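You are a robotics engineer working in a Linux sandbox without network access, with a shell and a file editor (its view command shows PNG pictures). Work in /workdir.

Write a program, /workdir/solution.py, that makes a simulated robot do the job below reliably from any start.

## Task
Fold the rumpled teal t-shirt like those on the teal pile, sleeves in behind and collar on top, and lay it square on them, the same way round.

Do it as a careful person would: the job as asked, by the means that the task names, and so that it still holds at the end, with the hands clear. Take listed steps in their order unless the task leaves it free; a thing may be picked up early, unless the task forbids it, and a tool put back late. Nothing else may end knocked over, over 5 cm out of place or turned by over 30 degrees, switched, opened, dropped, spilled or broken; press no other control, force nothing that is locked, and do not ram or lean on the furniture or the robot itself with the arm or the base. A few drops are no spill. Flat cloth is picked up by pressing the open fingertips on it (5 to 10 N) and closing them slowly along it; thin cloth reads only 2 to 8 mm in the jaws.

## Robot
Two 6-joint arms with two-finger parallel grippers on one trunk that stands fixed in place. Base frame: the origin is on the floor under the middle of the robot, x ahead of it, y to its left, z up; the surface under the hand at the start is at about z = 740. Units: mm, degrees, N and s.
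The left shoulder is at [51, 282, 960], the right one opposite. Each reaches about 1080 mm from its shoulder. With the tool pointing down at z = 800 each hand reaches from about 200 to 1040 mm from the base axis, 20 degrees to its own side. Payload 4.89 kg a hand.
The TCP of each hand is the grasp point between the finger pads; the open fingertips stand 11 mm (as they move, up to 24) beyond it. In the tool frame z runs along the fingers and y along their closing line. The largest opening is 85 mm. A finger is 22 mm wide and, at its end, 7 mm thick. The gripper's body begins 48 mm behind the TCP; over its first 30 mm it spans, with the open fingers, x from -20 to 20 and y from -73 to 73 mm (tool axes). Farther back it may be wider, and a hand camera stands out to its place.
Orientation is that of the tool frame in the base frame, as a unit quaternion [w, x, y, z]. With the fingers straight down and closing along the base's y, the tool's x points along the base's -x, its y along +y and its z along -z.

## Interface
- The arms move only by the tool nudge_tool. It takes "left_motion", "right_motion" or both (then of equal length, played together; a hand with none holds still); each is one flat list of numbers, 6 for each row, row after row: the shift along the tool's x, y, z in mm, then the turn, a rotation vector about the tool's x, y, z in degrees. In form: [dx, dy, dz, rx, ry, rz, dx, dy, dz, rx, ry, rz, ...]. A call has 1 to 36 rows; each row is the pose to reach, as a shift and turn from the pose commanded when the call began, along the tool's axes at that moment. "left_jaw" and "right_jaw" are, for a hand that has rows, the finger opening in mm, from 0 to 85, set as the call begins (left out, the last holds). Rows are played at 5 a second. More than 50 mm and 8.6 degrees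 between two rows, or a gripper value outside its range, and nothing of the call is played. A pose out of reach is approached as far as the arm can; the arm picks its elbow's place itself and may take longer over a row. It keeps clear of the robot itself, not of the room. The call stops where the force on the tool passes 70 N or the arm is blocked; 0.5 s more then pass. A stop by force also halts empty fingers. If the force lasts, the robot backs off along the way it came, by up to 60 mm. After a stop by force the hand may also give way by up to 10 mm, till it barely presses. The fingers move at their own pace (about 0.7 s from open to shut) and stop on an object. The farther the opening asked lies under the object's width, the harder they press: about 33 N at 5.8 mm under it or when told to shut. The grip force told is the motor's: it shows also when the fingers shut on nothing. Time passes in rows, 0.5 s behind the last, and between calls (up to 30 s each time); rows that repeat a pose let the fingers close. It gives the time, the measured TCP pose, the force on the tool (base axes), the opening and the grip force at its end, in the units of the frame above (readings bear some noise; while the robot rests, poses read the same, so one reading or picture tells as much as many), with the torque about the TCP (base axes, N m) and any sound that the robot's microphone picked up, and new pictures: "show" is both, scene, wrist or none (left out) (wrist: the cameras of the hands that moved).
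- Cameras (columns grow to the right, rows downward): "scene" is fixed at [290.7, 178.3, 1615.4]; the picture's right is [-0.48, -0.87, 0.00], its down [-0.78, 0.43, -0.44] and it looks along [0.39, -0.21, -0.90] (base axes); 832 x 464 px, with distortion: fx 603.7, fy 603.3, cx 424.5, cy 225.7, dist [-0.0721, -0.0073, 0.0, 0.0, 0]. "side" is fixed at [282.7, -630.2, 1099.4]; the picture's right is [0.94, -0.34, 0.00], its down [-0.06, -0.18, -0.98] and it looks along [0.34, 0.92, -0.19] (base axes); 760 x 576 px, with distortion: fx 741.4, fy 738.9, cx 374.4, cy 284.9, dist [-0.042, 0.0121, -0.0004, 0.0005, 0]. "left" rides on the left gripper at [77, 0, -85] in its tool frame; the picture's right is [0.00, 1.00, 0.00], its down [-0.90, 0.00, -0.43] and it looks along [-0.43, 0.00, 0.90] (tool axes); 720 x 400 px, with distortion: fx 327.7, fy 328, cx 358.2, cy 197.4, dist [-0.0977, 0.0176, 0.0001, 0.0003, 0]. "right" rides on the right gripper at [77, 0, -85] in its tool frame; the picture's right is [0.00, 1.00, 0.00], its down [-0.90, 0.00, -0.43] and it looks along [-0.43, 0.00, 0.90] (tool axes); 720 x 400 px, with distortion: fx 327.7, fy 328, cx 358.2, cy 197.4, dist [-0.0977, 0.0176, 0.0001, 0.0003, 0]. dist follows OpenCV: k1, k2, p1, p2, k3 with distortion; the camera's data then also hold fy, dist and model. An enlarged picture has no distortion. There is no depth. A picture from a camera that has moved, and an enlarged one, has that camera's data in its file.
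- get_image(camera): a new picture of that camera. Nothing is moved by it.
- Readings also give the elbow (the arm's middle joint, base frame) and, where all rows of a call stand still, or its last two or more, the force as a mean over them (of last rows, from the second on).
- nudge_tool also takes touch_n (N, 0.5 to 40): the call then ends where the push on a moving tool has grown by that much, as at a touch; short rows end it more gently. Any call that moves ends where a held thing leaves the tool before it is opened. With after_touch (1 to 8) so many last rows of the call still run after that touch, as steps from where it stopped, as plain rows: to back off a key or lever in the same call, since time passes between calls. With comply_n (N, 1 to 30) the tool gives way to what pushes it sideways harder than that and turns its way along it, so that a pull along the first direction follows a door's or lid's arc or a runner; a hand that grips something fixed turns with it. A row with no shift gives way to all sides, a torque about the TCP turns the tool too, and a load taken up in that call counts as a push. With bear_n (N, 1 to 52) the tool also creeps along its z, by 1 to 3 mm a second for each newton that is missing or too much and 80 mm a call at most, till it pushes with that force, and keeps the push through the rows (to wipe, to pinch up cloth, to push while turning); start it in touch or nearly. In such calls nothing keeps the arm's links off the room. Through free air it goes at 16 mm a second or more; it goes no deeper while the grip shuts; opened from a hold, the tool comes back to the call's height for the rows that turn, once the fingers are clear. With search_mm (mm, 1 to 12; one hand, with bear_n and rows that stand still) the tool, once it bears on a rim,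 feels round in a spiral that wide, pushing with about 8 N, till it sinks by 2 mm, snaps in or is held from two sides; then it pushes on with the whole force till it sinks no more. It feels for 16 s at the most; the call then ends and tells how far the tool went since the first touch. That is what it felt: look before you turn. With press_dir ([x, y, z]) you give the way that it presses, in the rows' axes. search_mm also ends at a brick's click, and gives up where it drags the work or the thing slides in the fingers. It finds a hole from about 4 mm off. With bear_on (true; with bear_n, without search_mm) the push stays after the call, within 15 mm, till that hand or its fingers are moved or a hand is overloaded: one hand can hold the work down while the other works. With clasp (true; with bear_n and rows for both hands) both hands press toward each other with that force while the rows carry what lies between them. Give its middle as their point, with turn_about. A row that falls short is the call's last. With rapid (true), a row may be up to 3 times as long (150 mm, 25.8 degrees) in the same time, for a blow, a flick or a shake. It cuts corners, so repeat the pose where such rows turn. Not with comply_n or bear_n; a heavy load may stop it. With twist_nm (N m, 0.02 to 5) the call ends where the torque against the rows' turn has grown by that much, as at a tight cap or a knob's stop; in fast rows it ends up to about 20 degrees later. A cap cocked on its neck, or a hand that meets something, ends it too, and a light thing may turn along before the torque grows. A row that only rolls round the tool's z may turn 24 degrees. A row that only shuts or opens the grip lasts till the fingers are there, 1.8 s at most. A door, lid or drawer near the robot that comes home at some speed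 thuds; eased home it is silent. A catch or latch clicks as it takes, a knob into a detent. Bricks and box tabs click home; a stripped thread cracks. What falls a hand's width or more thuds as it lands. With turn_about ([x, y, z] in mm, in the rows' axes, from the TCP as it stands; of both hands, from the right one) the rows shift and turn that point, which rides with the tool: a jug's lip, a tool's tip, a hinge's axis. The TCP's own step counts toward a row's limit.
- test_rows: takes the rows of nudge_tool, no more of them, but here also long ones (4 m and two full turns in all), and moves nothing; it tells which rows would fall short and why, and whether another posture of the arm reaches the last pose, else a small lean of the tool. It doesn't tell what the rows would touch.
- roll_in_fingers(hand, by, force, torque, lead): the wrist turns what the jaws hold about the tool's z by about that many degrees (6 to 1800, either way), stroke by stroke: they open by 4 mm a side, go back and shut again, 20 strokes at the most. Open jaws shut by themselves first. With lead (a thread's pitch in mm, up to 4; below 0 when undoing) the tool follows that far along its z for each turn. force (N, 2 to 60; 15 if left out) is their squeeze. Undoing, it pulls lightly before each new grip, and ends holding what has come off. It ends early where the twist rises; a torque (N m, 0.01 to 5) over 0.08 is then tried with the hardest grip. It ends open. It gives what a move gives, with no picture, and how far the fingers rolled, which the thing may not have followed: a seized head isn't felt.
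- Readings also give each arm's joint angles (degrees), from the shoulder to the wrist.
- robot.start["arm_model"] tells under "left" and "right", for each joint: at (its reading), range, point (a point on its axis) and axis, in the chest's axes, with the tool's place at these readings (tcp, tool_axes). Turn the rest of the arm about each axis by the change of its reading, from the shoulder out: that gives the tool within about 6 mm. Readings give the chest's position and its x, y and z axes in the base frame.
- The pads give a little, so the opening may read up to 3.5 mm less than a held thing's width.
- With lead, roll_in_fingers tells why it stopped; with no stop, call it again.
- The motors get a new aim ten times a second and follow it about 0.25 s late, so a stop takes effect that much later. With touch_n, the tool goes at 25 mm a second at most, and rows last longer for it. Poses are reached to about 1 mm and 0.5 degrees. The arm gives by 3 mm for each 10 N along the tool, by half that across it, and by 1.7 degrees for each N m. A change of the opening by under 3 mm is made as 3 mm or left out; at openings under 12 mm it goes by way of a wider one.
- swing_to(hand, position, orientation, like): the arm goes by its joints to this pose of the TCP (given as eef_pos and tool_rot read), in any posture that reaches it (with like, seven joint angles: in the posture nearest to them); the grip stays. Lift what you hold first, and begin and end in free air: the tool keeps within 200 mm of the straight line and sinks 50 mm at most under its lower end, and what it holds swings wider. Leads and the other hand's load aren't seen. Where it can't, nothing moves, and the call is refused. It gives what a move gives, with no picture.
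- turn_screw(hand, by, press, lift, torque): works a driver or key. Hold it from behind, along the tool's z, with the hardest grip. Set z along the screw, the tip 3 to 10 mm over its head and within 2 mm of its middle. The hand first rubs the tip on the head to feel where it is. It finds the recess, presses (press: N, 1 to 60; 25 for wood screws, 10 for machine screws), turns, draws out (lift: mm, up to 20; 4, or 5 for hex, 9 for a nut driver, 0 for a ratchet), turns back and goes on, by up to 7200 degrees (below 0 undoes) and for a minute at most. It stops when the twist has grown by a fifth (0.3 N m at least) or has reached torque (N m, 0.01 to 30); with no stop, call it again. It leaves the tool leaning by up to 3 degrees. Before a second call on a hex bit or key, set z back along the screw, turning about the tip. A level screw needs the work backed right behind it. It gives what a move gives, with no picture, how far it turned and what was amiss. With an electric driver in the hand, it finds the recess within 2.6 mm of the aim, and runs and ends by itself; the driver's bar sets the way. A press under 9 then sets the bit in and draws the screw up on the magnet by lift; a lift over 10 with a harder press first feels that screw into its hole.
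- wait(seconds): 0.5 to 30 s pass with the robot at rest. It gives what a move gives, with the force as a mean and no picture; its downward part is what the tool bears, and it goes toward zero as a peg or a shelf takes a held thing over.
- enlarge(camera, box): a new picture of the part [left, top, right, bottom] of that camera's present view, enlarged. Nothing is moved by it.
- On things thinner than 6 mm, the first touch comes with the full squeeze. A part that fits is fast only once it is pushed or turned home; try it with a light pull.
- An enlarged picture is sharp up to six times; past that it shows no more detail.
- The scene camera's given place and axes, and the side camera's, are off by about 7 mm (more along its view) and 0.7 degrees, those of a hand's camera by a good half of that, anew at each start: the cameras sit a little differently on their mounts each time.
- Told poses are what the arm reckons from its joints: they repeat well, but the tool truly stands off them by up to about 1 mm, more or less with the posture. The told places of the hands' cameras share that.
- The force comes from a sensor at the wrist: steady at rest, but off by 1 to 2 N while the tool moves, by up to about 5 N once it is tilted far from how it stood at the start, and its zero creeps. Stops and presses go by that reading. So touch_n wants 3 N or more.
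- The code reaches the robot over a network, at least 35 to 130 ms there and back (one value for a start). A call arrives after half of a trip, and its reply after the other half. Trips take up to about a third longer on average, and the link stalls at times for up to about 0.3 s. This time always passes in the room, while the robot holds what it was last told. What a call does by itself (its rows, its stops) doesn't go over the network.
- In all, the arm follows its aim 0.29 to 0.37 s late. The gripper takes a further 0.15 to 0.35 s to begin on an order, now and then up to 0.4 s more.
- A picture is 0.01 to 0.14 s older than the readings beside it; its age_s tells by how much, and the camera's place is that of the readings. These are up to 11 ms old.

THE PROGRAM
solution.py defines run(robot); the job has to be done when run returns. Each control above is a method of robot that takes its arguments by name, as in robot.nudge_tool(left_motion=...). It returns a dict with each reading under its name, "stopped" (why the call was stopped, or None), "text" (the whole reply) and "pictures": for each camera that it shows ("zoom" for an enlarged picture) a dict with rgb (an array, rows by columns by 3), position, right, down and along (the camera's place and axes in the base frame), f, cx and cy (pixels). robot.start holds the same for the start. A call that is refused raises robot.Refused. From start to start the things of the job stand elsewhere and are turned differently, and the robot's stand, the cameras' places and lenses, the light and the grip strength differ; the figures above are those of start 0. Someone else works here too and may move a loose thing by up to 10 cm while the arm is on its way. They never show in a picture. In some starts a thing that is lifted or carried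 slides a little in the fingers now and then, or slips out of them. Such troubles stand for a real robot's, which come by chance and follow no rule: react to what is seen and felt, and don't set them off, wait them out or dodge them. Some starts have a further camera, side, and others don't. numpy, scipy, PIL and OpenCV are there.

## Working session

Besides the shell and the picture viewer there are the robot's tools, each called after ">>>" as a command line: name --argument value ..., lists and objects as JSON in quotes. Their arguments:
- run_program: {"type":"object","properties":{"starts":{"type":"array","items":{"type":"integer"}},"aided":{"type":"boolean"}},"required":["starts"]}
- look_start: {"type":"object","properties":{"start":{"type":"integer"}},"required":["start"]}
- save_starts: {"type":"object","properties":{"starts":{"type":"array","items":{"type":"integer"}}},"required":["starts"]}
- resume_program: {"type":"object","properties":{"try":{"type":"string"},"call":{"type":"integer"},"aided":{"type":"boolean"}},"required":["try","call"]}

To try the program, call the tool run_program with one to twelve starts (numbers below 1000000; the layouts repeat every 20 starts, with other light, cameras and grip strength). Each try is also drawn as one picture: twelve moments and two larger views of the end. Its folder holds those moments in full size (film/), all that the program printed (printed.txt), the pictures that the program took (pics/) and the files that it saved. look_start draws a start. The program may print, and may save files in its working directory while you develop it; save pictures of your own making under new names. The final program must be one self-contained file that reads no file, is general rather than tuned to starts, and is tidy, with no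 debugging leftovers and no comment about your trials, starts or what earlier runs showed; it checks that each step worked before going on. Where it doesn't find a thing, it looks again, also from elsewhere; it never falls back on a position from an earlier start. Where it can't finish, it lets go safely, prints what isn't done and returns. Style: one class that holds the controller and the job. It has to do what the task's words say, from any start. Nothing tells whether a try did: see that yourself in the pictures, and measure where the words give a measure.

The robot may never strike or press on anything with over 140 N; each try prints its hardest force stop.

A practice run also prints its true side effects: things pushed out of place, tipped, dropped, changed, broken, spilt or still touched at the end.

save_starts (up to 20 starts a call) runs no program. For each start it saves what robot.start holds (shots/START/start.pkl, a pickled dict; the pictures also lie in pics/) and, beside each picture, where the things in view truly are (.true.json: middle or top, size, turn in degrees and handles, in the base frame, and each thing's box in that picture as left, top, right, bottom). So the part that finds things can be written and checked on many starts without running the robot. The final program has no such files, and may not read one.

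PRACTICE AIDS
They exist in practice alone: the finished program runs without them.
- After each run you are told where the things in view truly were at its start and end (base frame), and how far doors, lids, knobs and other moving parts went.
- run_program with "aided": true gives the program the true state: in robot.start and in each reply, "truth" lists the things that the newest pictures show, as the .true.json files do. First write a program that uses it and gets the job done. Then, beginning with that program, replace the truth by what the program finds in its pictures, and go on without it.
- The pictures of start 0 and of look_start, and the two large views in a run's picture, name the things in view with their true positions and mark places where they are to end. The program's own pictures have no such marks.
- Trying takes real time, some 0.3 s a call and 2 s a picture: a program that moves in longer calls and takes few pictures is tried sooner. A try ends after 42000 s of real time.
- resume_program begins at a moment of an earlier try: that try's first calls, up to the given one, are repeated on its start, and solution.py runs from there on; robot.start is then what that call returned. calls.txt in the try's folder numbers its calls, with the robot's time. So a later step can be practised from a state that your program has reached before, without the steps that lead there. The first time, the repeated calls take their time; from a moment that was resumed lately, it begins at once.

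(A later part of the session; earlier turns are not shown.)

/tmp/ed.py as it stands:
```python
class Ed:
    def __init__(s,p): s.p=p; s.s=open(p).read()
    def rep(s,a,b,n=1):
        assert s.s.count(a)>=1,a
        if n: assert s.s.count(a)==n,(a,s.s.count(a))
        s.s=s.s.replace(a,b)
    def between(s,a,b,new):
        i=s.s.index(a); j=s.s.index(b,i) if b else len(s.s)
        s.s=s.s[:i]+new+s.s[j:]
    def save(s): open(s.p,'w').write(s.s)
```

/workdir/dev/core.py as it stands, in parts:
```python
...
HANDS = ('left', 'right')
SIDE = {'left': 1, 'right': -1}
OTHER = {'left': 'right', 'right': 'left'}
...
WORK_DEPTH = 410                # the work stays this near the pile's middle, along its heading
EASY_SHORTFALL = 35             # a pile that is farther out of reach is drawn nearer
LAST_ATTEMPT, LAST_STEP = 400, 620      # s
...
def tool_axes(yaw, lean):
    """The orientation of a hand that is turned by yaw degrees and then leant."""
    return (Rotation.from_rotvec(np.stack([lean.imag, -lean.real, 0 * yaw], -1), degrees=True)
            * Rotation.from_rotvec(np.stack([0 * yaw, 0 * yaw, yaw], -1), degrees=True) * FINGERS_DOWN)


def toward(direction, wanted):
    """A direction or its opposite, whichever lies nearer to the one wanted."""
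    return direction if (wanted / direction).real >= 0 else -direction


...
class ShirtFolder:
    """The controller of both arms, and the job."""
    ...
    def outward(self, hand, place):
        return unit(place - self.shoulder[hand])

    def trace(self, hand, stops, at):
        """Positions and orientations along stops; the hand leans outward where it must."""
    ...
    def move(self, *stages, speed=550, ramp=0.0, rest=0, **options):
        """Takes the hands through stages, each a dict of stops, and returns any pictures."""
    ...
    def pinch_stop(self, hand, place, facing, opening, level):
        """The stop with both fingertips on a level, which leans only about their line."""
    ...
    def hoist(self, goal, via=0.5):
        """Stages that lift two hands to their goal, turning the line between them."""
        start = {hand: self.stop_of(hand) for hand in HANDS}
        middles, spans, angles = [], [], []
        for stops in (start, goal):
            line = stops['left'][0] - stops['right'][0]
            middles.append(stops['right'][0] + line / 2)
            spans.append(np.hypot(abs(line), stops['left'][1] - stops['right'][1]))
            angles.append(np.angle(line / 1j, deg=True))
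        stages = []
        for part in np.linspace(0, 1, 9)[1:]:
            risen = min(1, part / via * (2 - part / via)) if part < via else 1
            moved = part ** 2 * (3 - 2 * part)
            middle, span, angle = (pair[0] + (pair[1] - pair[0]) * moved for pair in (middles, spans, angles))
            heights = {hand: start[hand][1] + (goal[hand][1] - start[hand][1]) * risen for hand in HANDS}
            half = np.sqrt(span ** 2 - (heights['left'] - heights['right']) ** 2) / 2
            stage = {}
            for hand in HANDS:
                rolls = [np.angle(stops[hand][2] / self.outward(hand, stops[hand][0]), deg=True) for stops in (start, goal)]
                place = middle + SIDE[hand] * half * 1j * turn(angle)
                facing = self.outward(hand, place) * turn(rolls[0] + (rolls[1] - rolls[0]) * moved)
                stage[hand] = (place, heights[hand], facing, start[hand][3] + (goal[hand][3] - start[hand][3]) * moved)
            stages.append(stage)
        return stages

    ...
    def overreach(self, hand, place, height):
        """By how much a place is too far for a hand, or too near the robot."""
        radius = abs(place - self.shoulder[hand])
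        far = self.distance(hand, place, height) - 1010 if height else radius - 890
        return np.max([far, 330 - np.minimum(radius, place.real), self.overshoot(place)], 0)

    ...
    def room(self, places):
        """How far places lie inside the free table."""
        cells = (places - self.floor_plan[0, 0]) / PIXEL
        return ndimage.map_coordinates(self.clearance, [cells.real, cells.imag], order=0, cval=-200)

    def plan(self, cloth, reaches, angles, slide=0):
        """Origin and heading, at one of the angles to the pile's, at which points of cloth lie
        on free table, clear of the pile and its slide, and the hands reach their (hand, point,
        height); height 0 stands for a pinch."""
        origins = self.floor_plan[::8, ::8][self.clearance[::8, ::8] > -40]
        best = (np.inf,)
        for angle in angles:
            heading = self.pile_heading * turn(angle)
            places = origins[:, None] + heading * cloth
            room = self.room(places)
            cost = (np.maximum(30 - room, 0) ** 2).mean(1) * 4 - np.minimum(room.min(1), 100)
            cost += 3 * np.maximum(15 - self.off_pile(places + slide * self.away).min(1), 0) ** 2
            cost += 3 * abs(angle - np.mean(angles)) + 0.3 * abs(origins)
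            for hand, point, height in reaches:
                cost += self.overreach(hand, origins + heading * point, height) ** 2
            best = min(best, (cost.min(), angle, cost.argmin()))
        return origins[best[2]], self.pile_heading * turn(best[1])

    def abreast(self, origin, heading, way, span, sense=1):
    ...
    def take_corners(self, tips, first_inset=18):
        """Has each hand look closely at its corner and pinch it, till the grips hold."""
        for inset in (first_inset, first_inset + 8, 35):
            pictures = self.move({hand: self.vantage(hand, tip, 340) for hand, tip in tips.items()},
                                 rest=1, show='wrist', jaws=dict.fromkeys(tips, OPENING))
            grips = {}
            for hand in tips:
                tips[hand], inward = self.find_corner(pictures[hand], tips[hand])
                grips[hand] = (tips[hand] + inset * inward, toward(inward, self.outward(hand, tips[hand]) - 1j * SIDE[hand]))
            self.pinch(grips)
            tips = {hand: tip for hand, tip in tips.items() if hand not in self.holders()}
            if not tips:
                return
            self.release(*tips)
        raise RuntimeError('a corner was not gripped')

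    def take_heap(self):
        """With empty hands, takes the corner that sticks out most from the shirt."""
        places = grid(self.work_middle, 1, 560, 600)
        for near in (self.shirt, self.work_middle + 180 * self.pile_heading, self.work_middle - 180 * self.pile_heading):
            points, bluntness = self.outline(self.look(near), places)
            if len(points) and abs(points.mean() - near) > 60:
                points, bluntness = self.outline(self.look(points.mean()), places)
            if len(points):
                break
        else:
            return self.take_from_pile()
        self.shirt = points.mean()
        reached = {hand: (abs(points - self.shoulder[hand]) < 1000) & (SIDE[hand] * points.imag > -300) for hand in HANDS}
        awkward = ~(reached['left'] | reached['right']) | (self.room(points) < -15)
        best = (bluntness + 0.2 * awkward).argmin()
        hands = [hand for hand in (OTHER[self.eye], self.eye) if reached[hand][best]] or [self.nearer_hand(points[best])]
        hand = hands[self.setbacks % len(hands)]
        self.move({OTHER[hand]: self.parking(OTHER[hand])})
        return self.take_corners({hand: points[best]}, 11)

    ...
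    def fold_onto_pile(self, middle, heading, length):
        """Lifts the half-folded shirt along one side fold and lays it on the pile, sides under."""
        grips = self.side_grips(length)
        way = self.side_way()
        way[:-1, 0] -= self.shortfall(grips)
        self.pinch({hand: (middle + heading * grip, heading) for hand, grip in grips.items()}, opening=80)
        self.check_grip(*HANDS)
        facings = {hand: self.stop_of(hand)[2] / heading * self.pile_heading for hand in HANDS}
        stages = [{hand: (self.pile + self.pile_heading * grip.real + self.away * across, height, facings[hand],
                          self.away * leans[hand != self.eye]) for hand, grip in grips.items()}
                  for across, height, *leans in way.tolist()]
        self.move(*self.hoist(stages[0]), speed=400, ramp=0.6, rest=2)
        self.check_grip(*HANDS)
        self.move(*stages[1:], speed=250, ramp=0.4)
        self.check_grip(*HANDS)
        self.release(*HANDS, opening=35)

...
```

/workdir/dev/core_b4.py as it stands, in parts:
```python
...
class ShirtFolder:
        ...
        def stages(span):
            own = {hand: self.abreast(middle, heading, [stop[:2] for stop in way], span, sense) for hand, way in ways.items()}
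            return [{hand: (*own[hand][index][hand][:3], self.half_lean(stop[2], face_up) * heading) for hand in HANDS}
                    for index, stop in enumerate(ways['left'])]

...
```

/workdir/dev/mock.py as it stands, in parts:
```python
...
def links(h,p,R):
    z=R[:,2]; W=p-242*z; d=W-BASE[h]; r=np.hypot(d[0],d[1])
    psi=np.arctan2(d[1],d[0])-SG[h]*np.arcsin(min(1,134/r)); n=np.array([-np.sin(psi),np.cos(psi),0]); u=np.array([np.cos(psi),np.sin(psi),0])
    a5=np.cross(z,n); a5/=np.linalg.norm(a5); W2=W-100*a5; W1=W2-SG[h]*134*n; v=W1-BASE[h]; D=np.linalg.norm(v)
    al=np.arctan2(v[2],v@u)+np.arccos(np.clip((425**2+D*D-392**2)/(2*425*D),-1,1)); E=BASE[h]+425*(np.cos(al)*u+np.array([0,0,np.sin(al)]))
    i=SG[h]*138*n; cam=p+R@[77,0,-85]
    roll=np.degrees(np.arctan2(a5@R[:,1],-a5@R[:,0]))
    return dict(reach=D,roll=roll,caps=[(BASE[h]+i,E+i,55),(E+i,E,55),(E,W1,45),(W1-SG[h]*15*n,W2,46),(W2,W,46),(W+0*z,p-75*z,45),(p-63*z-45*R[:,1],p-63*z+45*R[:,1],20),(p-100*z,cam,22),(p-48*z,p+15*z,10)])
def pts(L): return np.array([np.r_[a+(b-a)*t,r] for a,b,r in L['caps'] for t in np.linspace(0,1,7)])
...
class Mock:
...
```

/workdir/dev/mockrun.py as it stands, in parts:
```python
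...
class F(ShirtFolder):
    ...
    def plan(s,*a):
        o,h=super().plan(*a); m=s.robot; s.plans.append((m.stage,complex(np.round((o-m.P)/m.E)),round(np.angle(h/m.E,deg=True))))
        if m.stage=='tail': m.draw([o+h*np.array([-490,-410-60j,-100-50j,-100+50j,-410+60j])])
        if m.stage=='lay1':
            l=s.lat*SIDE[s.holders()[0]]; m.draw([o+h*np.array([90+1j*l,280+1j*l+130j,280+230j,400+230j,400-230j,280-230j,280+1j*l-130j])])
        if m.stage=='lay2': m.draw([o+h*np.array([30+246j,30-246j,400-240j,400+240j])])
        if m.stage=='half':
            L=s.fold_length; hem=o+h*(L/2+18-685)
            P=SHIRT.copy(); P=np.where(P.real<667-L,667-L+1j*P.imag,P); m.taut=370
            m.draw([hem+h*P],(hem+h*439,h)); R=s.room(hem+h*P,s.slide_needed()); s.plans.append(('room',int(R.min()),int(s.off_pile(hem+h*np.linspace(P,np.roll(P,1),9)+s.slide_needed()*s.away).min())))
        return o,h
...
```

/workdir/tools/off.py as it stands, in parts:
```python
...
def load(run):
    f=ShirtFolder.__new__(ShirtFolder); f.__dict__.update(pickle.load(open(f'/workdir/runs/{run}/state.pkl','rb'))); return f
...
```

```bash
cd /workdir; sed -i 's/R=s.room(hem+h\*P,s.slide_needed())/R=s.room(hem+h*P)/' dev/mockrun.py; time python3 dev/mockrun.py 0 2 4 10 17 14 13 6 3 1  2>&1 | grep -v "^The shirt lies\|^   warn$" | sed -e 's/tail.*half (/half (/' | head -60
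```

```text
0 (650+386j) 147 0 half (10-462j) 145 room -10 3
   warn pile arms3-4 (16,65,-47,134,-148,-47,134)
0 (650+386j) 154 0 half (58-382j) 75 room -16 28
   warn pile arms3-4 (16,65,-47,134,-148,-47,134)
2 (450+386j) 146 0 half (82-430j) 95 room -20 84
   warn pile arms3-4 (16,63,-8,161,-148,-8,161)
2 (450+386j) 153 0 half (114-398j) 75 room -52 44
   warn pile arms3-4 (16,63,-8,161,-148,-8,161)
4 (550+386j) 145 0 half (78-414j) 115 room -14 48
   warn pile arms3-4 (17,63,-8,161,-148,-8,161)
4 (550+386j) 154 0 half (94-430j) 55 room 4 39
   warn pile arms3-4 (17,63,-8,161,-148,-8,161) pile arms4-4 (10,63,-164,138,-148,-164,138)
10 (800+386j) 148 0 half (-108-446j) 145 room -114 -12
   warn pile arms4-4 (10,-79,-293,82,94,-415,84) pile arms3-4 (20,64,-112,91,-147,-112,91)
10 (800+386j) 152 0 half (-76-382j) 75 room -152 28
   warn pile arms3-4 (20,64,-112,91,-147,-112,91)
17 (750+436j) 164 -3 half (-26-368j) 95 room -132 -13 slide -35  slide 32 
   warn pile arms3-4 (23,59,-144,91,-150,-142,91) pile arms4-4 (20,59,-197,138,-150,-195,138)
17 (750+436j) 170 -3 half (-26-432j) 75 room -102 42 slide -35  slide 32 
   warn pile arms3-4 (22,61,-118,110,-148,-120,110)
14 (800+436j) 164 -2 half (-76-400j) 95 room -170 -10 slide -65  slide 63 
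   warn pile arms3-4 (19,63,-149,110,-148,-149,110)
14 (800+436j) 170 -2 half (-76-448j) 75 room -146 30 slide -65  slide 63 
   warn pile arms3-4 (19,63,-149,110,-148,-149,110) pile arms4-4 (18,63,-201,101,-148,-201,101)
13 (750+486j) 165 -3 half (-26-418j) 95 room -123 -12 slide -85  slide 83 
   warn pile arms3-4 (18,66,-169,110,-147,-169,110)
13 (750+486j) 171 -2 half (-26-482j) 75 room -88 43 slide -85  slide 83 
   warn pile arms3-4 (18,66,-169,110,-147,-169,110)
6 (700+536j) 165 -1 half (8-452j) 95 room -84 -1 slide -110  slide 107 
   warn pile arms3-4 (20,65,-218,91,-148,-216,91)
6 (700+536j) 173 -1 half (8-532j) 75 room -48 70 slide -110  slide 107 
   warn pile arms3-4 (19,67,-191,110,-146,-193,110)
3 (750+586j) 167 -3 half (-26-518j) 95 room -132 -12 slide -185  slide 182 
   warn pile arms3-4 (21,62,-294,91,-149,-292,91)
3 (750+586j) 174 -3 half (-26-582j) 75 room -102 43 slide -185  slide 182 
   warn pile right orange (20,126,-555,14,73,-760,12) pile arms3-4 (20,63,-268,110,-148,-270,110)
1 (600+736j) 168 -2 half (76-604j) 95 room -66 0 slide -260  slide 258 
   warn pile right stand (13,209,-526,82,228,-739,82) pile arms3-4 (21,67,-344,111,-146,-344,111)
1 (600+736j) 176 -2 half (28-604j) 75 room -46 -8 slide -260  slide 258 
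   warn pile right orange (29,180,-576,12,124,-783,12) pile arms3-4 (21,67,-344,111,-146,-344,111)
[('survey', 0), ('heap', 27), ('tail', 36), ('lay1', 51), ('lay2', 70), ('lay3', 93), ('half', 105), ('slide', 125), ('after', 134), ('pile', 139), ('end', 153), ('slide', 156), ('after', 165)]
real	1m19.207s
user	1m20.337s
sys	0m2.591s
```

```bash
cd /workdir; cat > /tmp/q.py <<'E'
import sys,pickle; sys.path.insert(0,'dev')
from mock import *
from core import tool_axes
s,c=pickle.load(open('runs/010_start81/calls.pkl','rb'))
def pose(o,h):
    q=o[h+'_tool_rot']; return np.array(o[h+'_eef_pos'],float),Rot.from_quat([*q[1:],q[0]]).as_matrix()
def gap(a,b):
    A=pts(links('left',*a)); B=pts(links('right',*b)); D=np.linalg.norm(A[:,None,:3]-B[None,:,:3],axis=2)-A[:,None,3]-B[None,:,3]; i,j=np.unravel_index(D.argmin(),D.shape); return round(D.min()),i//7,j//7
for i in (18,19,20,36,37):
    o=c[i][2]
    if 'left_eef_pos' in o:
        print(i,o['right_eef_pos'],pose(o,'right')[1][:,2].round(2),gap(pose(o,'left'),pose(o,'right')))
o=c[19][2]; p,R=pose(o,'right'); p=np.array([458,450,765.])
for L in ((390,661,1160),(390,661,1350),(500,700,1160),(600,736,1160),(700,736,1200),(700,600,1300),(800,600,1300),(250,800,1200),(100,800,1200),(-100,800,1200)):
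    print(L,gap((np.array(L,float),tool_axes(0.,0j).as_matrix()),(p,R)))
E
python3 /tmp/q.py
```

```text
18 [415.2, 384.1, 1014.5] [ 0.08  0.19 -0.98] (108, np.int64(0), np.int64(3))
19 [442.8, 439.2, 863.1] [ 0.43  0.11 -0.9 ] (32, np.int64(0), np.int64(3))
20 [443.3, 438.9, 862.3] [ 0.43  0.11 -0.9 ] (32, np.int64(0), np.int64(3))
36 [413.3, 384.5, 1012.7] [ 0.09  0.19 -0.98] (107, np.int64(0), np.int64(3))
37 [450.3, 446.4, 834.6] [ 0.43  0.09 -0.9 ] (39, np.int64(0), np.int64(3))
(390, 661, 1160) (36, np.int64(0), np.int64(3))
(390, 661, 1350) (36, np.int64(0), np.int64(3))
(500, 700, 1160) (48, np.int64(0), np.int64(3))
(600, 736, 1160) (57, np.int64(0), np.int64(3))
(700, 736, 1200) (52, np.int64(0), np.int64(3))
(700, 600, 1300) (68, np.int64(0), np.int64(3))
(800, 600, 1300) (41, np.int64(0), np.int64(3))
(250, 800, 1200) (27, np.int64(0), np.int64(3))
(100, 800, 1200) (54, np.int64(0), np.int64(4))
(-100, 800, 1200) (100, np.int64(0), np.int64(4))
```

```bash
cd /workdir; cat > /tmp/edit.py <<'E'
import sys; sys.path.insert(0,'/tmp')
from ed import Ed
e=Ed('dev/core.py')
e.rep('''                grips[hand] = (tips[hand] + inset * inward, toward(inward, self.outward(hand, tips[hand]) - 1j * SIDE[hand]))
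''','''                outward = self.outward(hand, tips[hand])
                far = self.overreach(hand, tips[hand], 0) > 30
                grips[hand] = (tips[hand] + inset * inward, outward if far else toward(inward, outward - 1j * SIDE[hand]))
''')
e.rep("{hand: (abs(points - self.shoulder[hand]) < 1000) & (SIDE[hand] * points.imag > -300) for hand in HANDS}","{hand: abs(points - self.shoulder[hand]) < 1000 for hand in HANDS}")
e.rep('''                cost += self.overreach(hand, origins + heading * point, height) ** 2
''','''                cost += self.overreach(hand, origins + heading * point, height) ** 2
                if not height:
                    cost += np.maximum(PINCH_ROOM - self.room(origins + heading * point), 0) ** 2
''')
e.rep("EASY_SHORTFALL = 35 ","PINCH_ROOM = 70                 # free table round a hand that reaches down\nEASY_SHORTFALL = 35 ")
e.between("        stages = [{hand: (self.pile + self.pile_heading * grip.real","        self.move(*self.hoist(stages[0])",'''        stages = []
        for across, height, near_lean, far_lean in way:
            leans = {self.eye: near_lean * self.away, OTHER[self.eye]: far_lean * self.away + 14 * self.pile_heading}
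            stages.append({hand: (self.pile + self.pile_heading * grip.real + self.away * across, height, facings[hand], leans[hand])
                           for hand, grip in grips.items()})
''')
e.save()
E
python3 /tmp/edit.py; cat >> /tmp/q.py <<'E'
import core
f=core.ShirtFolder(Mock(1)); st=f.pinch_stop('right',450+448j,f.outward('right',450+448j),40,0); P,A=f.trace('right',[st,st],np.array([1.]))
print(st,gap((np.array((390,661,1160.)),tool_axes(0.,0j).as_matrix()),(P[0],A[0].as_matrix())))
E
python3 /tmp/q.py | tail -1;  time python3 dev/mockrun.py 0 2 4 10 17 14 13 6 3 1 12 2>&1 | grep -v "^The shirt lies\|^   warn$" | sed -e 's/lay1.*half (/half (/' | head -60
```

```text
((450+448j), np.float64(24.58982426543387), np.complex128(0.409840265638264+0.9121573091641361j), np.complex128(5.737763718935696+12.770202328297906j)) (102, np.int64(0), np.int64(3))
0 (650+386j) 147 0 tail (282-670j) -45 half (10-462j) 145 room -10 3
0 (650+386j) 154 0 tail (234-238j) 45 half (58-382j) 75 room -16 28
2 (450+386j) 145 0 tail (242-718j) -55 half (82-430j) 95 room -20 84
   warn pile arms0-3 (9,63,113,297,-148,113,297)
2 (450+386j) 153 0 tail (322-270j) 45 half (114-398j) 75 room -52 44
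   warn pile arms0-3 (9,63,113,297,-148,113,297)
4 (550+386j) 145 0 tail (270-670j) -45 half (78-414j) 115 room -14 48
4 (550+386j) 154 0 tail (238-254j) 45 half (94-430j) 55 room 4 39
10 (800+386j) 148 0 tail (228-686j) -45 half (-108-446j) 145 room -114 -12
   warn pile arms4-4 (10,-79,-293,82,94,-415,84)
10 (800+386j) 153 0 tail (228-238j) 35 half (-76-382j) 75 room -152 28
17 (750+436j) 164 -3 tail (262-688j) -45 half (-26-368j) 95 room -132 -13 slide -35  slide 32 
17 (750+436j) 170 -3 tail (230-224j) 45 half (-26-432j) 75 room -102 42 slide -35  slide 32 
14 (800+436j) 164 -2 tail (228-736j) -45 half (-76-400j) 95 room -170 -10 slide -65  slide 63 
14 (800+436j) 170 -2 tail (212-224j) 45 half (-76-448j) 75 room -146 30 slide -65  slide 63 
13 (750+486j) 164 -3 tail (262-722j) -45 half (-26-418j) 95 room -123 -12 slide -85  slide 83 
13 (750+486j) 171 -2 tail (246-242j) 45 half (-26-482j) 75 room -88 43 slide -85  slide 83 
6 (700+536j) 165 -1 tail (248-724j) -45 half (8-452j) 95 room -84 -1 slide -110  slide 107 
6 (700+536j) 171 -1 tail (248-244j) 45 half (8-532j) 75 room -48 70 slide -110  slide 107 
3 (750+586j) 166 -3 tail (230-790j) -45 half (-26-518j) 95 room -132 -12 slide -185  slide 182 
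3 (750+586j) 173 -3 tail (246-246j) 45 half (-26-582j) 75 room -102 43 slide -185  slide 182 
   warn pile right orange (20,126,-555,14,73,-760,12)
1 (600+736j) 169 -2 tail (316-700j) -25 half (76-604j) 95 room -66 0 slide -260  slide 258 
   warn pile right stand (13,209,-526,82,228,-739,82)
1 (600+736j) 176 -2 tail (236-252j) 45 half (28-604j) 75 room -46 -8 slide -260  slide 258 
   warn pile right orange (29,180,-576,12,124,-783,12)
  trouble survey the free table is not within reach of both hands
  trouble survey the free table is not within reach of both hands
  trouble survey the free table is not within reach of both hands
 line 45, in go
    try: f.stage('survey'); f.do_job()
                            ~~~~~~~~^^
  File "/workdir/dev/core.py", line 1031, in do_job
    self.note('; '.join(faults))
    ~~~~~~~~~^^^^^^^^^^^^^^^^^^^
  File "/workdir/dev/mockrun.py", line 10, in note
    print('  trouble',s.robot.stage,t); s.n+=1; assert s.n<3
                                                       ^^^^^
AssertionError

12 (850-250j) 38 0
  trouble survey the free table is not within reach of both hands
  trouble survey the free table is not within reach of both hands
  trouble survey the free table is not within reach of both hands
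 line 45, in go
    try: f.stage('survey'); f.do_job()
                            ~~~~~~~~^^
  File "/workdir/dev/core.py", line 1031, in do_job
    self.note('; '.join(faults))
    ~~~~~~~~~^^^^^^^^^^^^^^^^^^^
  File "/workdir/dev/mockrun.py", line 10, in note
    print('  trouble',s.robot.stage,t); s.n+=1; assert s.n<3
                                                       ^^^^^
AssertionError

12 (850-250j) 38 0
[('survey', 0)]
real	1m52.507s
user	1m54.630s
sys	0m2.:00s
```

```bash
cd /workdir; ls; ls dev tools; wc -l dev/*.py; cat solution.py
```

```text
dev
pics
runs
shots
solution.py
start0
tools
view
dev:
__pycache__
batch1.py
batch2.py
batch3.py
batch4.py
core.py
core_b2.py
core_b3.py
core_b4.py
lib0.py
mock.py
mock0.py
mockrun.py
replay.py
wrap.py

tools:
ends.py
extent.py
folds.py
geo.py
halves.py
hem.py
lg.py
maps.py
off.py
regrips.py
sheet.py
tails.py
taut.py
top.py
vs.py
    87 dev/batch1.py
    15 dev/batch2.py
    53 dev/batch3.py
    64 dev/batch4.py
  1039 dev/core.py
   761 dev/core_b2.py
   885 dev/core_b3.py
   930 dev/core_b4.py
    76 dev/lib0.py
   101 dev/mock.py
    27 dev/mock0.py
    51 dev/mockrun.py
     8 dev/replay.py
    87 dev/wrap.py
  4184 total
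import sys
sys.path.insert(0,'/workdir/dev')
from batch4 import run
```

```bash
cd /workdir; sed -n 1,520p dev/core.py
```

```text
"""Folds a rumpled t-shirt like those on a pile and lays it on them.

The hands go from corner to corner of the shirt, stretching it and laying it out, until
its shoulders lie flat. It is folded in half by the shoulders, lifted along one side fold
and laid on the pile so that both sides turn in behind.

Places on the table are complex numbers, x + iy in the base frame, and headings are
unit complex numbers. Heights count from the table top. A hand's stop is a tuple
(place, height, facing, lean): its camera looks along facing, its jaws close across
that, and its fingers lean from the plumb line toward lean by abs(lean) degrees.
"""
import cv2
import numpy as np
from scipy import ndimage
from scipy.spatial.transform import Rotation

HANDS = ('left', 'right')
SIDE = {'left': 1, 'right': -1}
OTHER = {'left': 'right', 'right': 'left'}

# The arms.
ROW_TIME = 0.2
TOOL_LENGTH, WRIST_OFFSET, WRIST_LINK = 242, 134, 100
STRETCH_LIMIT = 792
ROLL_LIMIT = 160
FINGERS_DOWN = Rotation.from_euler('y', 180, degrees=True)
PINCH_FORCE = 8
GIVE = 0.3                      # mm for each newton along the tool

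# The pictures.
PIXEL = 2                       # mm, in views from above
CAMERA = (77, 0, -85)           # in the tool frame
FINGER_ROW = 234                # the fingers fill a hand's picture below this row
VIEW_MIDDLE = 13                # degrees from the tool's axis to the middle of the rest

# The shirt; its shoulder line is given as (across, along) from the print's lettering.
SHOULDER_LINE = ((0, 226), (78, 242), (120, 228), (160, 211), (200, 186))
SHOULDER_GRIP = (120, 196)      # least and greatest distance from the middle line
COLLAR = 228                    # along, from the lettering
GRIP_TO_COLLAR, GRIP_TO_HEM = 53, 616
HEM_HOLD = 596                  # from the collar to where a pinch still takes in the hem
HEM_SPAN = 515                  # grips that lie nearer together may be those of the hem
OPENING = 40

# The way on which one hand trails the shirt, as (distance along the heading, height),
# and where the shirt's other end then lies.
TRAIL, TAIL = ((-620, 830), (0, 480)), -470
# The ways on which two hands lay it out, from where its lower end comes to lie.
LAY = ((-70, 560), (250, 280), (360, 150))
LONG_LAY = ((-70, 720), (320, 330), (400, 150))

WORK_DEPTH = 410                # the work stays this near the pile's middle, along its heading
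PINCH_ROOM = 70                 # free table round a hand that reaches down
EASY_SHORTFALL = 35             # a pile that is farther out of reach is drawn nearer
LAST_ATTEMPT, LAST_STEP = 400, 620      # s


def unit(vector):
    return np.exp(1j * np.angle(vector))


def turn(degrees):
    return np.exp(1j * np.radians(degrees))


def tool_axes(yaw, lean):
    """The orientation of a hand that is turned by yaw degrees and then leant."""
    return (Rotation.from_rotvec(np.stack([lean.imag, -lean.real, 0 * yaw], -1), degrees=True)
            * Rotation.from_rotvec(np.stack([0 * yaw, 0 * yaw, yaw], -1), degrees=True) * FINGERS_DOWN)


def toward(direction, wanted):
    """A direction or its opposite, whichever lies nearer to the one wanted."""
    return direction if (wanted / direction).real >= 0 else -direction


def rectangle(back, front, half_width):
    """Points round a rectangle that lies along the real axis."""
    return np.array([along + 1j * across for along in np.linspace(back, front, 4)
                     for across in np.linspace(-half_width, half_width, 4)])


def grid(origin, heading, half_length, half_width):
    """The places of a view's pixels; its rows follow each other along the heading."""
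    along = np.arange(-half_length, half_length + 1, PIXEL)
    across = np.arange(-half_width, half_width + 1, PIXEL)
    return origin + heading * (along[:, None] + 1j * across)


def disc(diameter):
    size = 2 * int(diameter / PIXEL / 2) + 1
    return cv2.getStructuringElement(cv2.MORPH_ELLIPSE, (size, size))


def morph(mask, operation, diameter):
    return cv2.morphologyEx(mask.astype(np.uint8), operation, disc(diameter)) > 0


def patches(mask, least_area):
    """The connected parts of a mask, the largest first."""
    labels, _ = ndimage.label(mask)
    areas = np.bincount(labels.ravel())[1:] * PIXEL ** 2
    return [labels == index + 1 for index in np.argsort(-areas) if areas[index] >= least_area]


class ShirtFolder:
    """The controller of both arms, and the job."""

    def __init__(self, robot):
        self.robot = robot
        self.reading = robot.start
        self.shoulder = {hand: complex(*robot.start['arm_model'][hand]['point'][0][:2]) for hand in HANDS}
        self.shoulder_z = robot.start['chest position'][2]
        self.table = 740.0
        self.floor_plan = grid(700, 1, 600, 1100)
        self.clearance = None
        self.work_side = None
        self.work_middle = 0j
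        self.eye = None
        self.eye_error = 0
        self.pile = None
        self.pile_home = None
        self.pile_heading = None
        self.pile_length = None
        self.pile_width = None
        self.pile_top = 40.0
        self.pile_print = None
        self.stamp = None
        self.shirt = None
        self.grips = []
        self.crosswise = False
        self.setbacks = 0

    @property
    def away(self):
        """The direction across the pile, away from the free table."""
        return -1j * self.work_side * self.pile_heading

    @property
    def fold_length(self):
        return self.pile_length - 5

    # ------------------------------------------------------------------ arms

    def stop_of(self, hand):
        """The stop at which a hand stands."""
        x, y, z = self.reading[hand + '_eef_pos']
        axes = self.axes_of(hand)
        fingers = axes.apply([0, 0, 1])
        lean = np.degrees(np.arccos(np.clip(-fingers[2], -1, 1))) * unit(complex(*fingers[:2]))
        upright = Rotation.from_rotvec([-lean.imag, lean.real, 0], degrees=True) * axes
        return complex(x, y), z - self.table, complex(*upright.apply([-1, 0, 0])[:2]), lean

    def axes_of(self, hand):
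        return Rotation.from_quat(np.roll(self.reading[hand + '_tool_rot'], -1))

    def stretch(self, hand, place, height, lean):
        """How far from its shoulder the forearm has to end."""
        tilt = np.radians(abs(lean))
        level, down = np.sin(tilt) * unit(lean), np.cos(tilt)
        wrist = place - TOOL_LENGTH * level - self.shoulder[hand]
        rise = self.table + height + TOOL_LENGTH * down - self.shoulder_z
        out = np.sqrt(np.maximum(abs(wrist) ** 2 - WRIST_OFFSET ** 2, 1))
        ahead = (level / unit(wrist / (out - 1j * SIDE[hand] * WRIST_OFFSET))).real
        link = WRIST_LINK / np.hypot(ahead, down)
        return np.hypot(out - link * down, rise - link * ahead)

    def outward(self, hand, place):
        return unit(place - self.shoulder[hand])

    def trace(self, hand, stops, at):
        """Positions and orientations along stops; the hand leans outward where it must."""
        keys = []
        for place, height, facing, lean in stops:
            outward = self.outward(hand, place)
            roll = np.clip(np.angle(facing / outward, deg=True), -ROLL_LIMIT, ROLL_LIMIT)
            keys.append((place, height, np.angle(outward, deg=True) + roll, lean))
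        place, height, yaw, lean = (np.interp(at, np.arange(len(keys)), column) for column in zip(*keys))
        leans = lean[:, None] + np.arange(100) * self.outward(hand, place)[:, None]
        stretch = self.stretch(hand, place[:, None], height[:, None], leans)
        lean = leans[np.arange(len(at)), np.maximum(stretch, STRETCH_LIMIT).argmin(1)]
        return np.c_[place.real, place.imag, self.table + height], tool_axes(yaw, lean)

    def send(self, rows, jaws=None, **options):
        """Plays rows. A lost grip or a blocked arm is a RuntimeError."""
        for hand, motion in rows.items():
            options[hand + '_motion'] = np.round(motion, 2).ravel().tolist()
        for hand, opening in (jaws or {}).items():
            options[hand + '_jaw'] = opening
        try:
            self.reading = self.robot.nudge_tool(**options)
        except self.robot.Refused as refusal:
            raise RuntimeError(refusal) from refusal
        if self.reading['stopped'] and 'touch_n' not in options:
            raise RuntimeError(self.reading['stopped'])
        return {hand: dict(picture, rgb=picture['rgb'][:FINGER_ROW])
                for hand, picture in (self.reading.get('pictures') or {}).items()}

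    def move(self, *stages, speed=550, ramp=0.0, rest=0, **options):
        """Takes the hands through stages, each a dict of stops, and returns any pictures."""
        stops = {hand: [self.stop_of(hand)] for hand in HANDS if any(hand in stage for stage in stages)}
        for stage in stages:
            for hand, way in stops.items():
                way.append(stage.get(hand, way[-1]))
        fine = np.linspace(0, len(stages), 16 * len(stages) + 1)
        seconds = np.full(len(fine) - 1, 1e-4)
        for hand, way in stops.items():
            positions, axes = self.trace(hand, way, fine)
            turned = np.degrees((axes[:-1].inv() * axes[1:]).magnitude())
            seconds = np.max([seconds, np.linalg.norm(np.diff(positions, axis=0), axis=1) / speed, turned / 90], 0)
        clock = np.r_[0, np.cumsum(seconds)]
        pace = np.ones(int(np.ceil(clock[-1] / ROW_TIME)))
        pace = np.convolve(pace, np.ones(1 + round(ramp / ROW_TIME)))
        at = np.interp(np.cumsum(np.r_[pace, np.zeros(rest)]) / pace.sum() * clock[-1], clock, fine)
        for first in range(0, len(at), 36):
            rows = {}
            for hand, way in stops.items():
                positions, axes = self.trace(hand, way, at[first:first + 36])
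                undo = self.axes_of(hand).inv()
                rows[hand] = np.c_[undo.apply(positions - self.reading[hand + '_eef_pos']),
                                   (undo * axes).as_rotvec(degrees=True)]
            pictures = self.send(rows, rapid=True, **options)
        for hand, way in stops.items():
            place, height = self.stop_of(hand)[:2]
            if np.hypot(abs(place - way[-1][0]), height - way[-1][1]) > 35:
                raise RuntimeError(f'the {hand} hand fell short')
        return pictures

    def shift(self, shifts, stay=0, **options):
        """Shifts hands by (across the table, up) from where they were told to be."""
        rows = {}
        for hand, (level, up) in shifts.items():
            row = np.r_[self.axes_of(hand).inv().apply([level.real, level.imag, up]), 0, 0, 0]
            rows[hand] = [row] * (1 + stay)
        return self.send(rows, **options)

    def push(self, hand):
        return self.reading[hand + '_contact_force'][2]

    def parking(self, hand):
        aside = max(360, SIDE[hand] * self.work_middle.imag + 400)
        return complex(390, SIDE[hand] * aside), 420, 1, 0

    def nearer_hand(self, place):
        return min(HANDS, key=lambda hand: abs(place - self.shoulder[hand]))

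    def feel_height(self, place, guess):
        """The height of a surface, by a light touch of the shut fingers."""
        hand = self.nearer_hand(place)
        facing = self.outward(hand, place)
        self.move({hand: (place, 200, facing, 0), OTHER[hand]: self.parking(OTHER[hand])},
                  {hand: (place, guess + 65, facing, 0)}, jaws={hand: 0})
        down = self.axes_of(hand).inv().apply([0, 0, -4])
        self.send({hand: [np.r_[down * step, 0, 0, 0] for step in range(1, 20)]}, touch_n=4)
        if not self.reading['stopped']:
            raise RuntimeError('no surface was felt where one was seen')
        _, height, _, lean = self.stop_of(hand)
        self.move({hand: (place, 200, facing, 0)})
        return height - self.tip_depth(0, lean)

    @staticmethod
    def tip_depth(opening, lean):
        """How far the fingertips end below the grasp point."""
        tilt = np.radians(abs(lean))
        return np.interp(opening, (20, 40, 60, 85), (24, 22.6, 18.8, 11)) * np.cos(tilt) + 11 * np.sin(tilt)

    def pinch_stop(self, hand, place, facing, opening, level):
        """The stop with both fingertips on a level, which leans only about their line."""
        outward = self.outward(hand, place)
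        for facing in (facing, unit(toward(facing, outward) + outward), outward):
            leans = np.arange(0, 36, 2) * toward(facing, outward)
            fits = self.stretch(hand, place, level + 25, leans) < STRETCH_LIMIT - 4
            if fits.any():
                lean = leans[fits.argmax()]
                return place, level + self.tip_depth(opening, lean), facing, lean
        raise RuntimeError('the shirt lies out of reach')

    def pinch(self, grips, opening=OPENING, level=0):
        """Presses open fingertips on the cloth at each (place, facing) and shuts them."""
        stops = {hand: self.pinch_stop(hand, *grip, opening, level) for hand, grip in grips.items()}
        self.move({hand: (place, height + 70, facing, lean) for hand, (place, height, facing, lean) in stops.items()},
                  jaws=dict.fromkeys(stops, opening))
        unloaded = {hand: self.push(hand) for hand in stops}
        self.move(stops, speed=200, ramp=0.2)
        for _ in range(3):
            missing = {hand: PINCH_FORCE - (self.push(hand) - unloaded[hand]) for hand in stops}
            shifts = {hand: (0, -GIVE * lack) for hand, lack in missing.items() if not -8 < lack < 3.5}
            if not shifts:
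                break
            self.shift(shifts)
        shifts = dict.fromkeys(stops, (0, 0))
        if len(stops) == 2:
            # Jaws that shut along the line between the hands would stretch the cloth.
            for hand, (place, _, facing, _) in stops.items():
                inward = unit(stops[OTHER[hand]][0] - place)
                if abs((inward / facing).imag) > 0.7:
                    shifts[hand] = (inward * opening * 0.3, 0)
        self.shift(shifts, stay=int(any(level for level, _ in shifts.values())), jaws=dict.fromkeys(stops, 0))
        self.grips = [hand for hand in self.grips if hand not in stops] + list(stops)

    def holders(self):
        """The hands that hold cloth, the older grip first."""
        return [hand for hand in self.grips if self.reading[hand + '_grip_width'] > 0.3]

    def check_grip(self, *hands):
        for hand in hands:
            if hand not in self.holders():
                raise RuntimeError(f'the {hand} hand holds no cloth')

    def release(self, *hands, opening=45):
        """Opens the jaws and draws the fingers back along their own length."""
        self.grips = [hand for hand in self.grips if hand not in hands]
        self.send({hand: [[0] * 6, [0, 0, -25, 0, 0, 0], [0, 0, -70, 0, 0, 0]] for hand in hands},
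                  jaws=dict.fromkeys(hands, opening))

    def hoist(self, goal, via=0.5):
        """Stages that lift two hands to their goal, turning the line between them."""
        start = {hand: self.stop_of(hand) for hand in HANDS}
        middles, spans, angles = [], [], []
        for stops in (start, goal):
            line = stops['left'][0] - stops['right'][0]
            middles.append(stops['right'][0] + line / 2)
            spans.append(np.hypot(abs(line), stops['left'][1] - stops['right'][1]))
            angles.append(np.angle(line / 1j, deg=True))
        stages = []
        for part in np.linspace(0, 1, 9)[1:]:
            risen = min(1, part / via * (2 - part / via)) if part < via else 1
            moved = part ** 2 * (3 - 2 * part)
            middle, span, angle = (pair[0] + (pair[1] - pair[0]) * moved for pair in (middles, spans, angles))
            heights = {hand: start[hand][1] + (goal[hand][1] - start[hand][1]) * risen for hand in HANDS}
            half = np.sqrt(span ** 2 - (heights['left'] - heights['right']) ** 2) / 2
            stage = {}
            for hand in HANDS:
                rolls = [np.angle(stops[hand][2] / self.outward(hand, stops[hand][0]), deg=True) for stops in (start, goal)]
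                place = middle + SIDE[hand] * half * 1j * turn(angle)
                facing = self.outward(hand, place) * turn(rolls[0] + (rolls[1] - rolls[0]) * moved)
                stage[hand] = (place, heights[hand], facing, start[hand][3] + (goal[hand][3] - start[hand][3]) * moved)
            stages.append(stage)
        return stages

    def held_span(self):
        return np.linalg.norm(np.subtract(self.reading['left_eef_pos'], self.reading['right_eef_pos']))

    def tension(self):
        """How hard the cloth draws the hands together."""
        line = np.subtract(self.reading['left_eef_pos'], self.reading['right_eef_pos']) / self.held_span()
        return np.subtract(self.reading['right_contact_force'], self.reading['left_contact_force']) @ line / 2

    def distance(self, hand, place, height):
        return np.hypot(abs(place - self.shoulder[hand]), self.table + height - self.shoulder_z)

    def overreach(self, hand, place, height):
        """By how much a place is too far for a hand, or too near the robot."""
        radius = abs(place - self.shoulder[hand])
        far = self.distance(hand, place, height) - 1010 if height else radius - 890
        return np.max([far, 330 - np.minimum(radius, place.real), self.overshoot(place)], 0)

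    def overshoot(self, place):
        """By how much a hand at a place would be too far back on the table."""
        return np.maximum(((place - self.pile) / self.pile_heading).real + 40 - WORK_DEPTH, 0)

    # ---------------------------------------------------------------- seeing

    def vantage(self, hand, target, height, facing=None):
        """The stop from which a hand's camera, at that height, sees a target most steeply."""
        outward = self.outward(hand, target)
        facing = outward if facing is None else facing
        for lean in np.arange(0, 43, 3) * outward:
            axes = tool_axes(np.angle(facing, deg=True), lean)
            sight = axes.apply([-np.tan(np.radians(VIEW_MIDDLE)), 0, 1])
            x, y, above = sight * height / sight[2] - axes.apply(CAMERA)
            stop = target + complex(x, y), above, facing, lean
            if self.stretch(hand, stop[0], above, lean) < STRETCH_LIMIT:
                break
        return stop

    def look(self, target, facing=None, height=620):
        """A picture from above, by the hand nearest the pile, with both hands empty."""
        stop = self.vantage(self.eye, target, height, facing)
        self.move({self.eye: stop, OTHER[self.eye]: self.parking(OTHER[self.eye])}, rest=2)
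        picture = self.robot.get_image(camera=self.eye)['pictures'][self.eye]
        error = self.eye_error * stop[2]
        position = np.subtract(picture['position'], [error.real, error.imag, 0])
        return [dict(picture, position=position, rgb=picture['rgb'][:FINGER_ROW])]

    def top_view(self, pictures, places, height):
        """The colours at places of a level plane, from the steepest picture; black if unseen."""
        view = np.zeros(places.shape + (3,), np.float32)
        steepest = np.zeros(places.shape, np.float32)
        for picture in pictures:
            rays = (np.dstack([places.real, places.imag, np.full(places.shape, self.table + height)])
                    - picture['position']).astype(np.float32)
            depth = np.maximum(rays @ np.float32(picture['along']), 1)
            x, y = rays @ np.float32(picture['right']) / depth, rays @ np.float32(picture['down']) / depth
            square = np.minimum(x * x + y * y, 3)
            lens = 1 + picture['dist'][0] * square + picture['dist'][1] * square ** 2
            column = picture['f'] * x * lens + picture['cx']
            row = picture['fy'] * y * lens + picture['cy']
            steepness = -rays[..., 2] / np.linalg.norm(rays, axis=2)
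            rows, columns, _ = picture['rgb'].shape
            better = (column > 1) & (column < columns - 2) & (row > 1) & (row < rows - 2) & (steepness > steepest)
            colours = cv2.GaussianBlur(picture['rgb'], (0, 0), 0.7)
            view[better] = cv2.remap(colours, np.float32(column), np.float32(row), cv2.INTER_LINEAR)[better]
            steepest[better] = steepness[better]
        return view

    @staticmethod
    def cloth_and_ink(view):
        """Where a view shows teal cloth, and how strongly that is printed on."""
        red, green, blue = np.moveaxis(view + 4, 2, 0)
        teal = morph((green > 1.3 * red) & (blue > 1.2 * red) & (blue < 1.13 * green), cv2.MORPH_OPEN, 4)
        if not teal.any():
            return teal, np.zeros(teal.shape, np.float32)
        cloth = morph(teal, cv2.MORPH_CLOSE, 16)
        holes = ndimage.binary_fill_holes(cloth) & ~cloth
        cloth |= holes & ~morph(morph(holes, cv2.MORPH_OPEN, 28), cv2.MORPH_DILATE, 12)
        ink = (red - np.median(red[teal] / green[teal]) * green) / np.median(green[teal])
        return cloth, np.float32(np.clip((ink - 0.15) / 0.4, 0, 1) * morph(cloth, cv2.MORPH_ERODE, 12))

    def off_pile(self, places):
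        """How far places lie outside the pile."""
        local = (places - self.pile) / self.pile_heading
        return np.maximum(abs(local.real) - self.pile_length / 2, abs(local.imag) - self.pile_width / 2)

    def see_shirt(self, pictures, places):
        """The masks of the loose shirt, of its print, and of places where it could lie unseen."""
        view = self.top_view(pictures, places, 4)
        cloth, ink = self.cloth_and_ink(view)
        hidden = (self.off_pile(places) < 15) | ~view.any(2)
        found = patches(morph(cloth & ~hidden, cv2.MORPH_OPEN, 8), 1500)
        shirt = found[0] if found else np.zeros_like(cloth)
        return shirt, ink * shirt, hidden

    @staticmethod
    def box(points):
        """Middle, direction, length and width of the least rectangle round points."""
        middle, sides, angle = cv2.minAreaRect(np.float32(np.c_[points.real, points.imag]))
        return complex(*middle), turn(angle if sides[0] > sides[1] else angle + 90), max(sides), min(sides)

    def measure_pile(self, near):
        """Notes the pile's place, size and heading, and the print on it."""
        for _ in range(2):
            pictures = self.look(near, self.pile_heading)
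            places = grid(near, 1, 330, 330)
            cloth, ink = self.cloth_and_ink(self.top_view(pictures, places, self.pile_top - 10))
            found = patches(morph(cloth, cv2.MORPH_OPEN, 8), 40000)
            if not found:
                raise RuntimeError('the pile is not where it was seen')
            cloth = min(found, key=lambda patch: abs(places[patch].mean() - near))
            middle, heading, length, width = self.box(places[cloth])
            settled, near = abs(middle - near) < 20, middle
            if settled:
                break
        # The print's lines of text lie square to the heading, and its logo toward the collar.
        printed = (ink > 0.3) & cloth
        marks, weights = places[printed] - middle, ink[printed]

        def profile(direction):
            counts = np.histogram((marks / direction).real, np.arange(-200, 201), weights=weights)[0]
            return ndimage.gaussian_filter1d(counts, 1.5)

        heading = max(heading * turn(np.arange(-6, 6.1, 0.25)), key=lambda direction: (profile(direction) ** 2).sum())
        text = ndimage.gaussian_filter1d(profile(heading), 8).argmax() - 200
        if sum(np.percentile((marks / heading).real, (2, 98))) < 2 * text:
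            heading, text = -heading, -text
        local = marks / heading
        across = np.percentile(local.imag[abs(local.real - text) < 15], (1, 99)).mean()
        places = grid(middle + heading * complex(text, across), heading, 140, 140)
        stamp = self.cloth_and_ink(self.top_view(pictures, places, self.pile_top))[1]
        self.stamp = stamp * (abs(grid(-40, 1, 140, 140)) < 125)
        self.pile, self.pile_heading, self.pile_print = middle, heading, complex(text, across)
        self.pile_length, self.pile_width = length, width

    def see_pile(self, facing, spread=30):
        """Where the pile lies going by the print on top, its heading, and how well that matches."""
        places = grid(self.pile + self.pile_heading * self.pile_print, self.pile_heading, 200, 200)
        ink = self.cloth_and_ink(self.top_view(self.look(self.pile, facing), places, self.pile_top))[1]
        lettering, heading, score = self.match_print(places, ink, spread)
        return lettering - heading * self.pile_print, heading, score

    def find_pile_again(self):
        """Follows the pile if it has been moved."""
        for facing in (self.pile_heading, self.away):
            middle, heading, score = self.see_pile(facing)
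            if score > 0.6:
                self.pile, self.pile_heading = middle, heading
                return
        raise RuntimeError('the top of the pile is not seen')

    def match_print(self, places, ink, spread=30):
        """Place and heading of the print's lettering in a view, and how well it matches."""
        ink = cv2.GaussianBlur(ink, (0, 0), 1.3)
        stamp = cv2.GaussianBlur(np.float32(self.stamp), (0, 0), 1.3)
        half = len(stamp) // 2
        padded = np.pad(ink, half)

        def match(angle):
            turned = cv2.warpAffine(stamp, cv2.getRotationMatrix2D((half, half), angle, 1), stamp.shape)
            overlap = cv2.matchTemplate(padded, turned, cv2.TM_CCORR)
            row, column = np.unravel_index(overlap.argmax(), overlap.shape)
            seen = padded[row:row + len(stamp), column:column + len(stamp)]
            return overlap.max() / (np.linalg.norm(turned) * np.linalg.norm(seen) + 1e-6), angle, places[row, column]

        angle = max(map(match, np.arange(-spread, spread + 1, 3.0)))[1]
        score, angle, place = max(map(match, angle + np.arange(-2, 2.1, 0.5)))
        return place, unit(places[1, 0] - places[0, 0]) * turn(angle), score

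    def outline(self, pictures, places):
        """The shirt's points, and how blunt it is at each: the share of cloth round the point."""
        cloth, ink, hidden = self.see_shirt(pictures, places)
        around = np.float32(disc(80))
        share = cv2.filter2D(np.float32(cloth | morph(hidden, cv2.MORPH_DILATE, 8)), -1, around / around.sum())
        printed = cv2.filter2D(ink, -1, around) * PIXEL ** 2 > 60
        return places[cloth], (share + 0.2 * printed)[cloth]

    def find_corner(self, picture, near):
        """The sharpest corner of the shirt's outline near a place, and the way into the cloth."""
        points, bluntness = self.outline([picture], grid(near, 1, 160, 160))
        cost = bluntness + 0.05 * (abs(points - near) / 60) ** 4
        if cost.min(initial=1) > 0.7:
```

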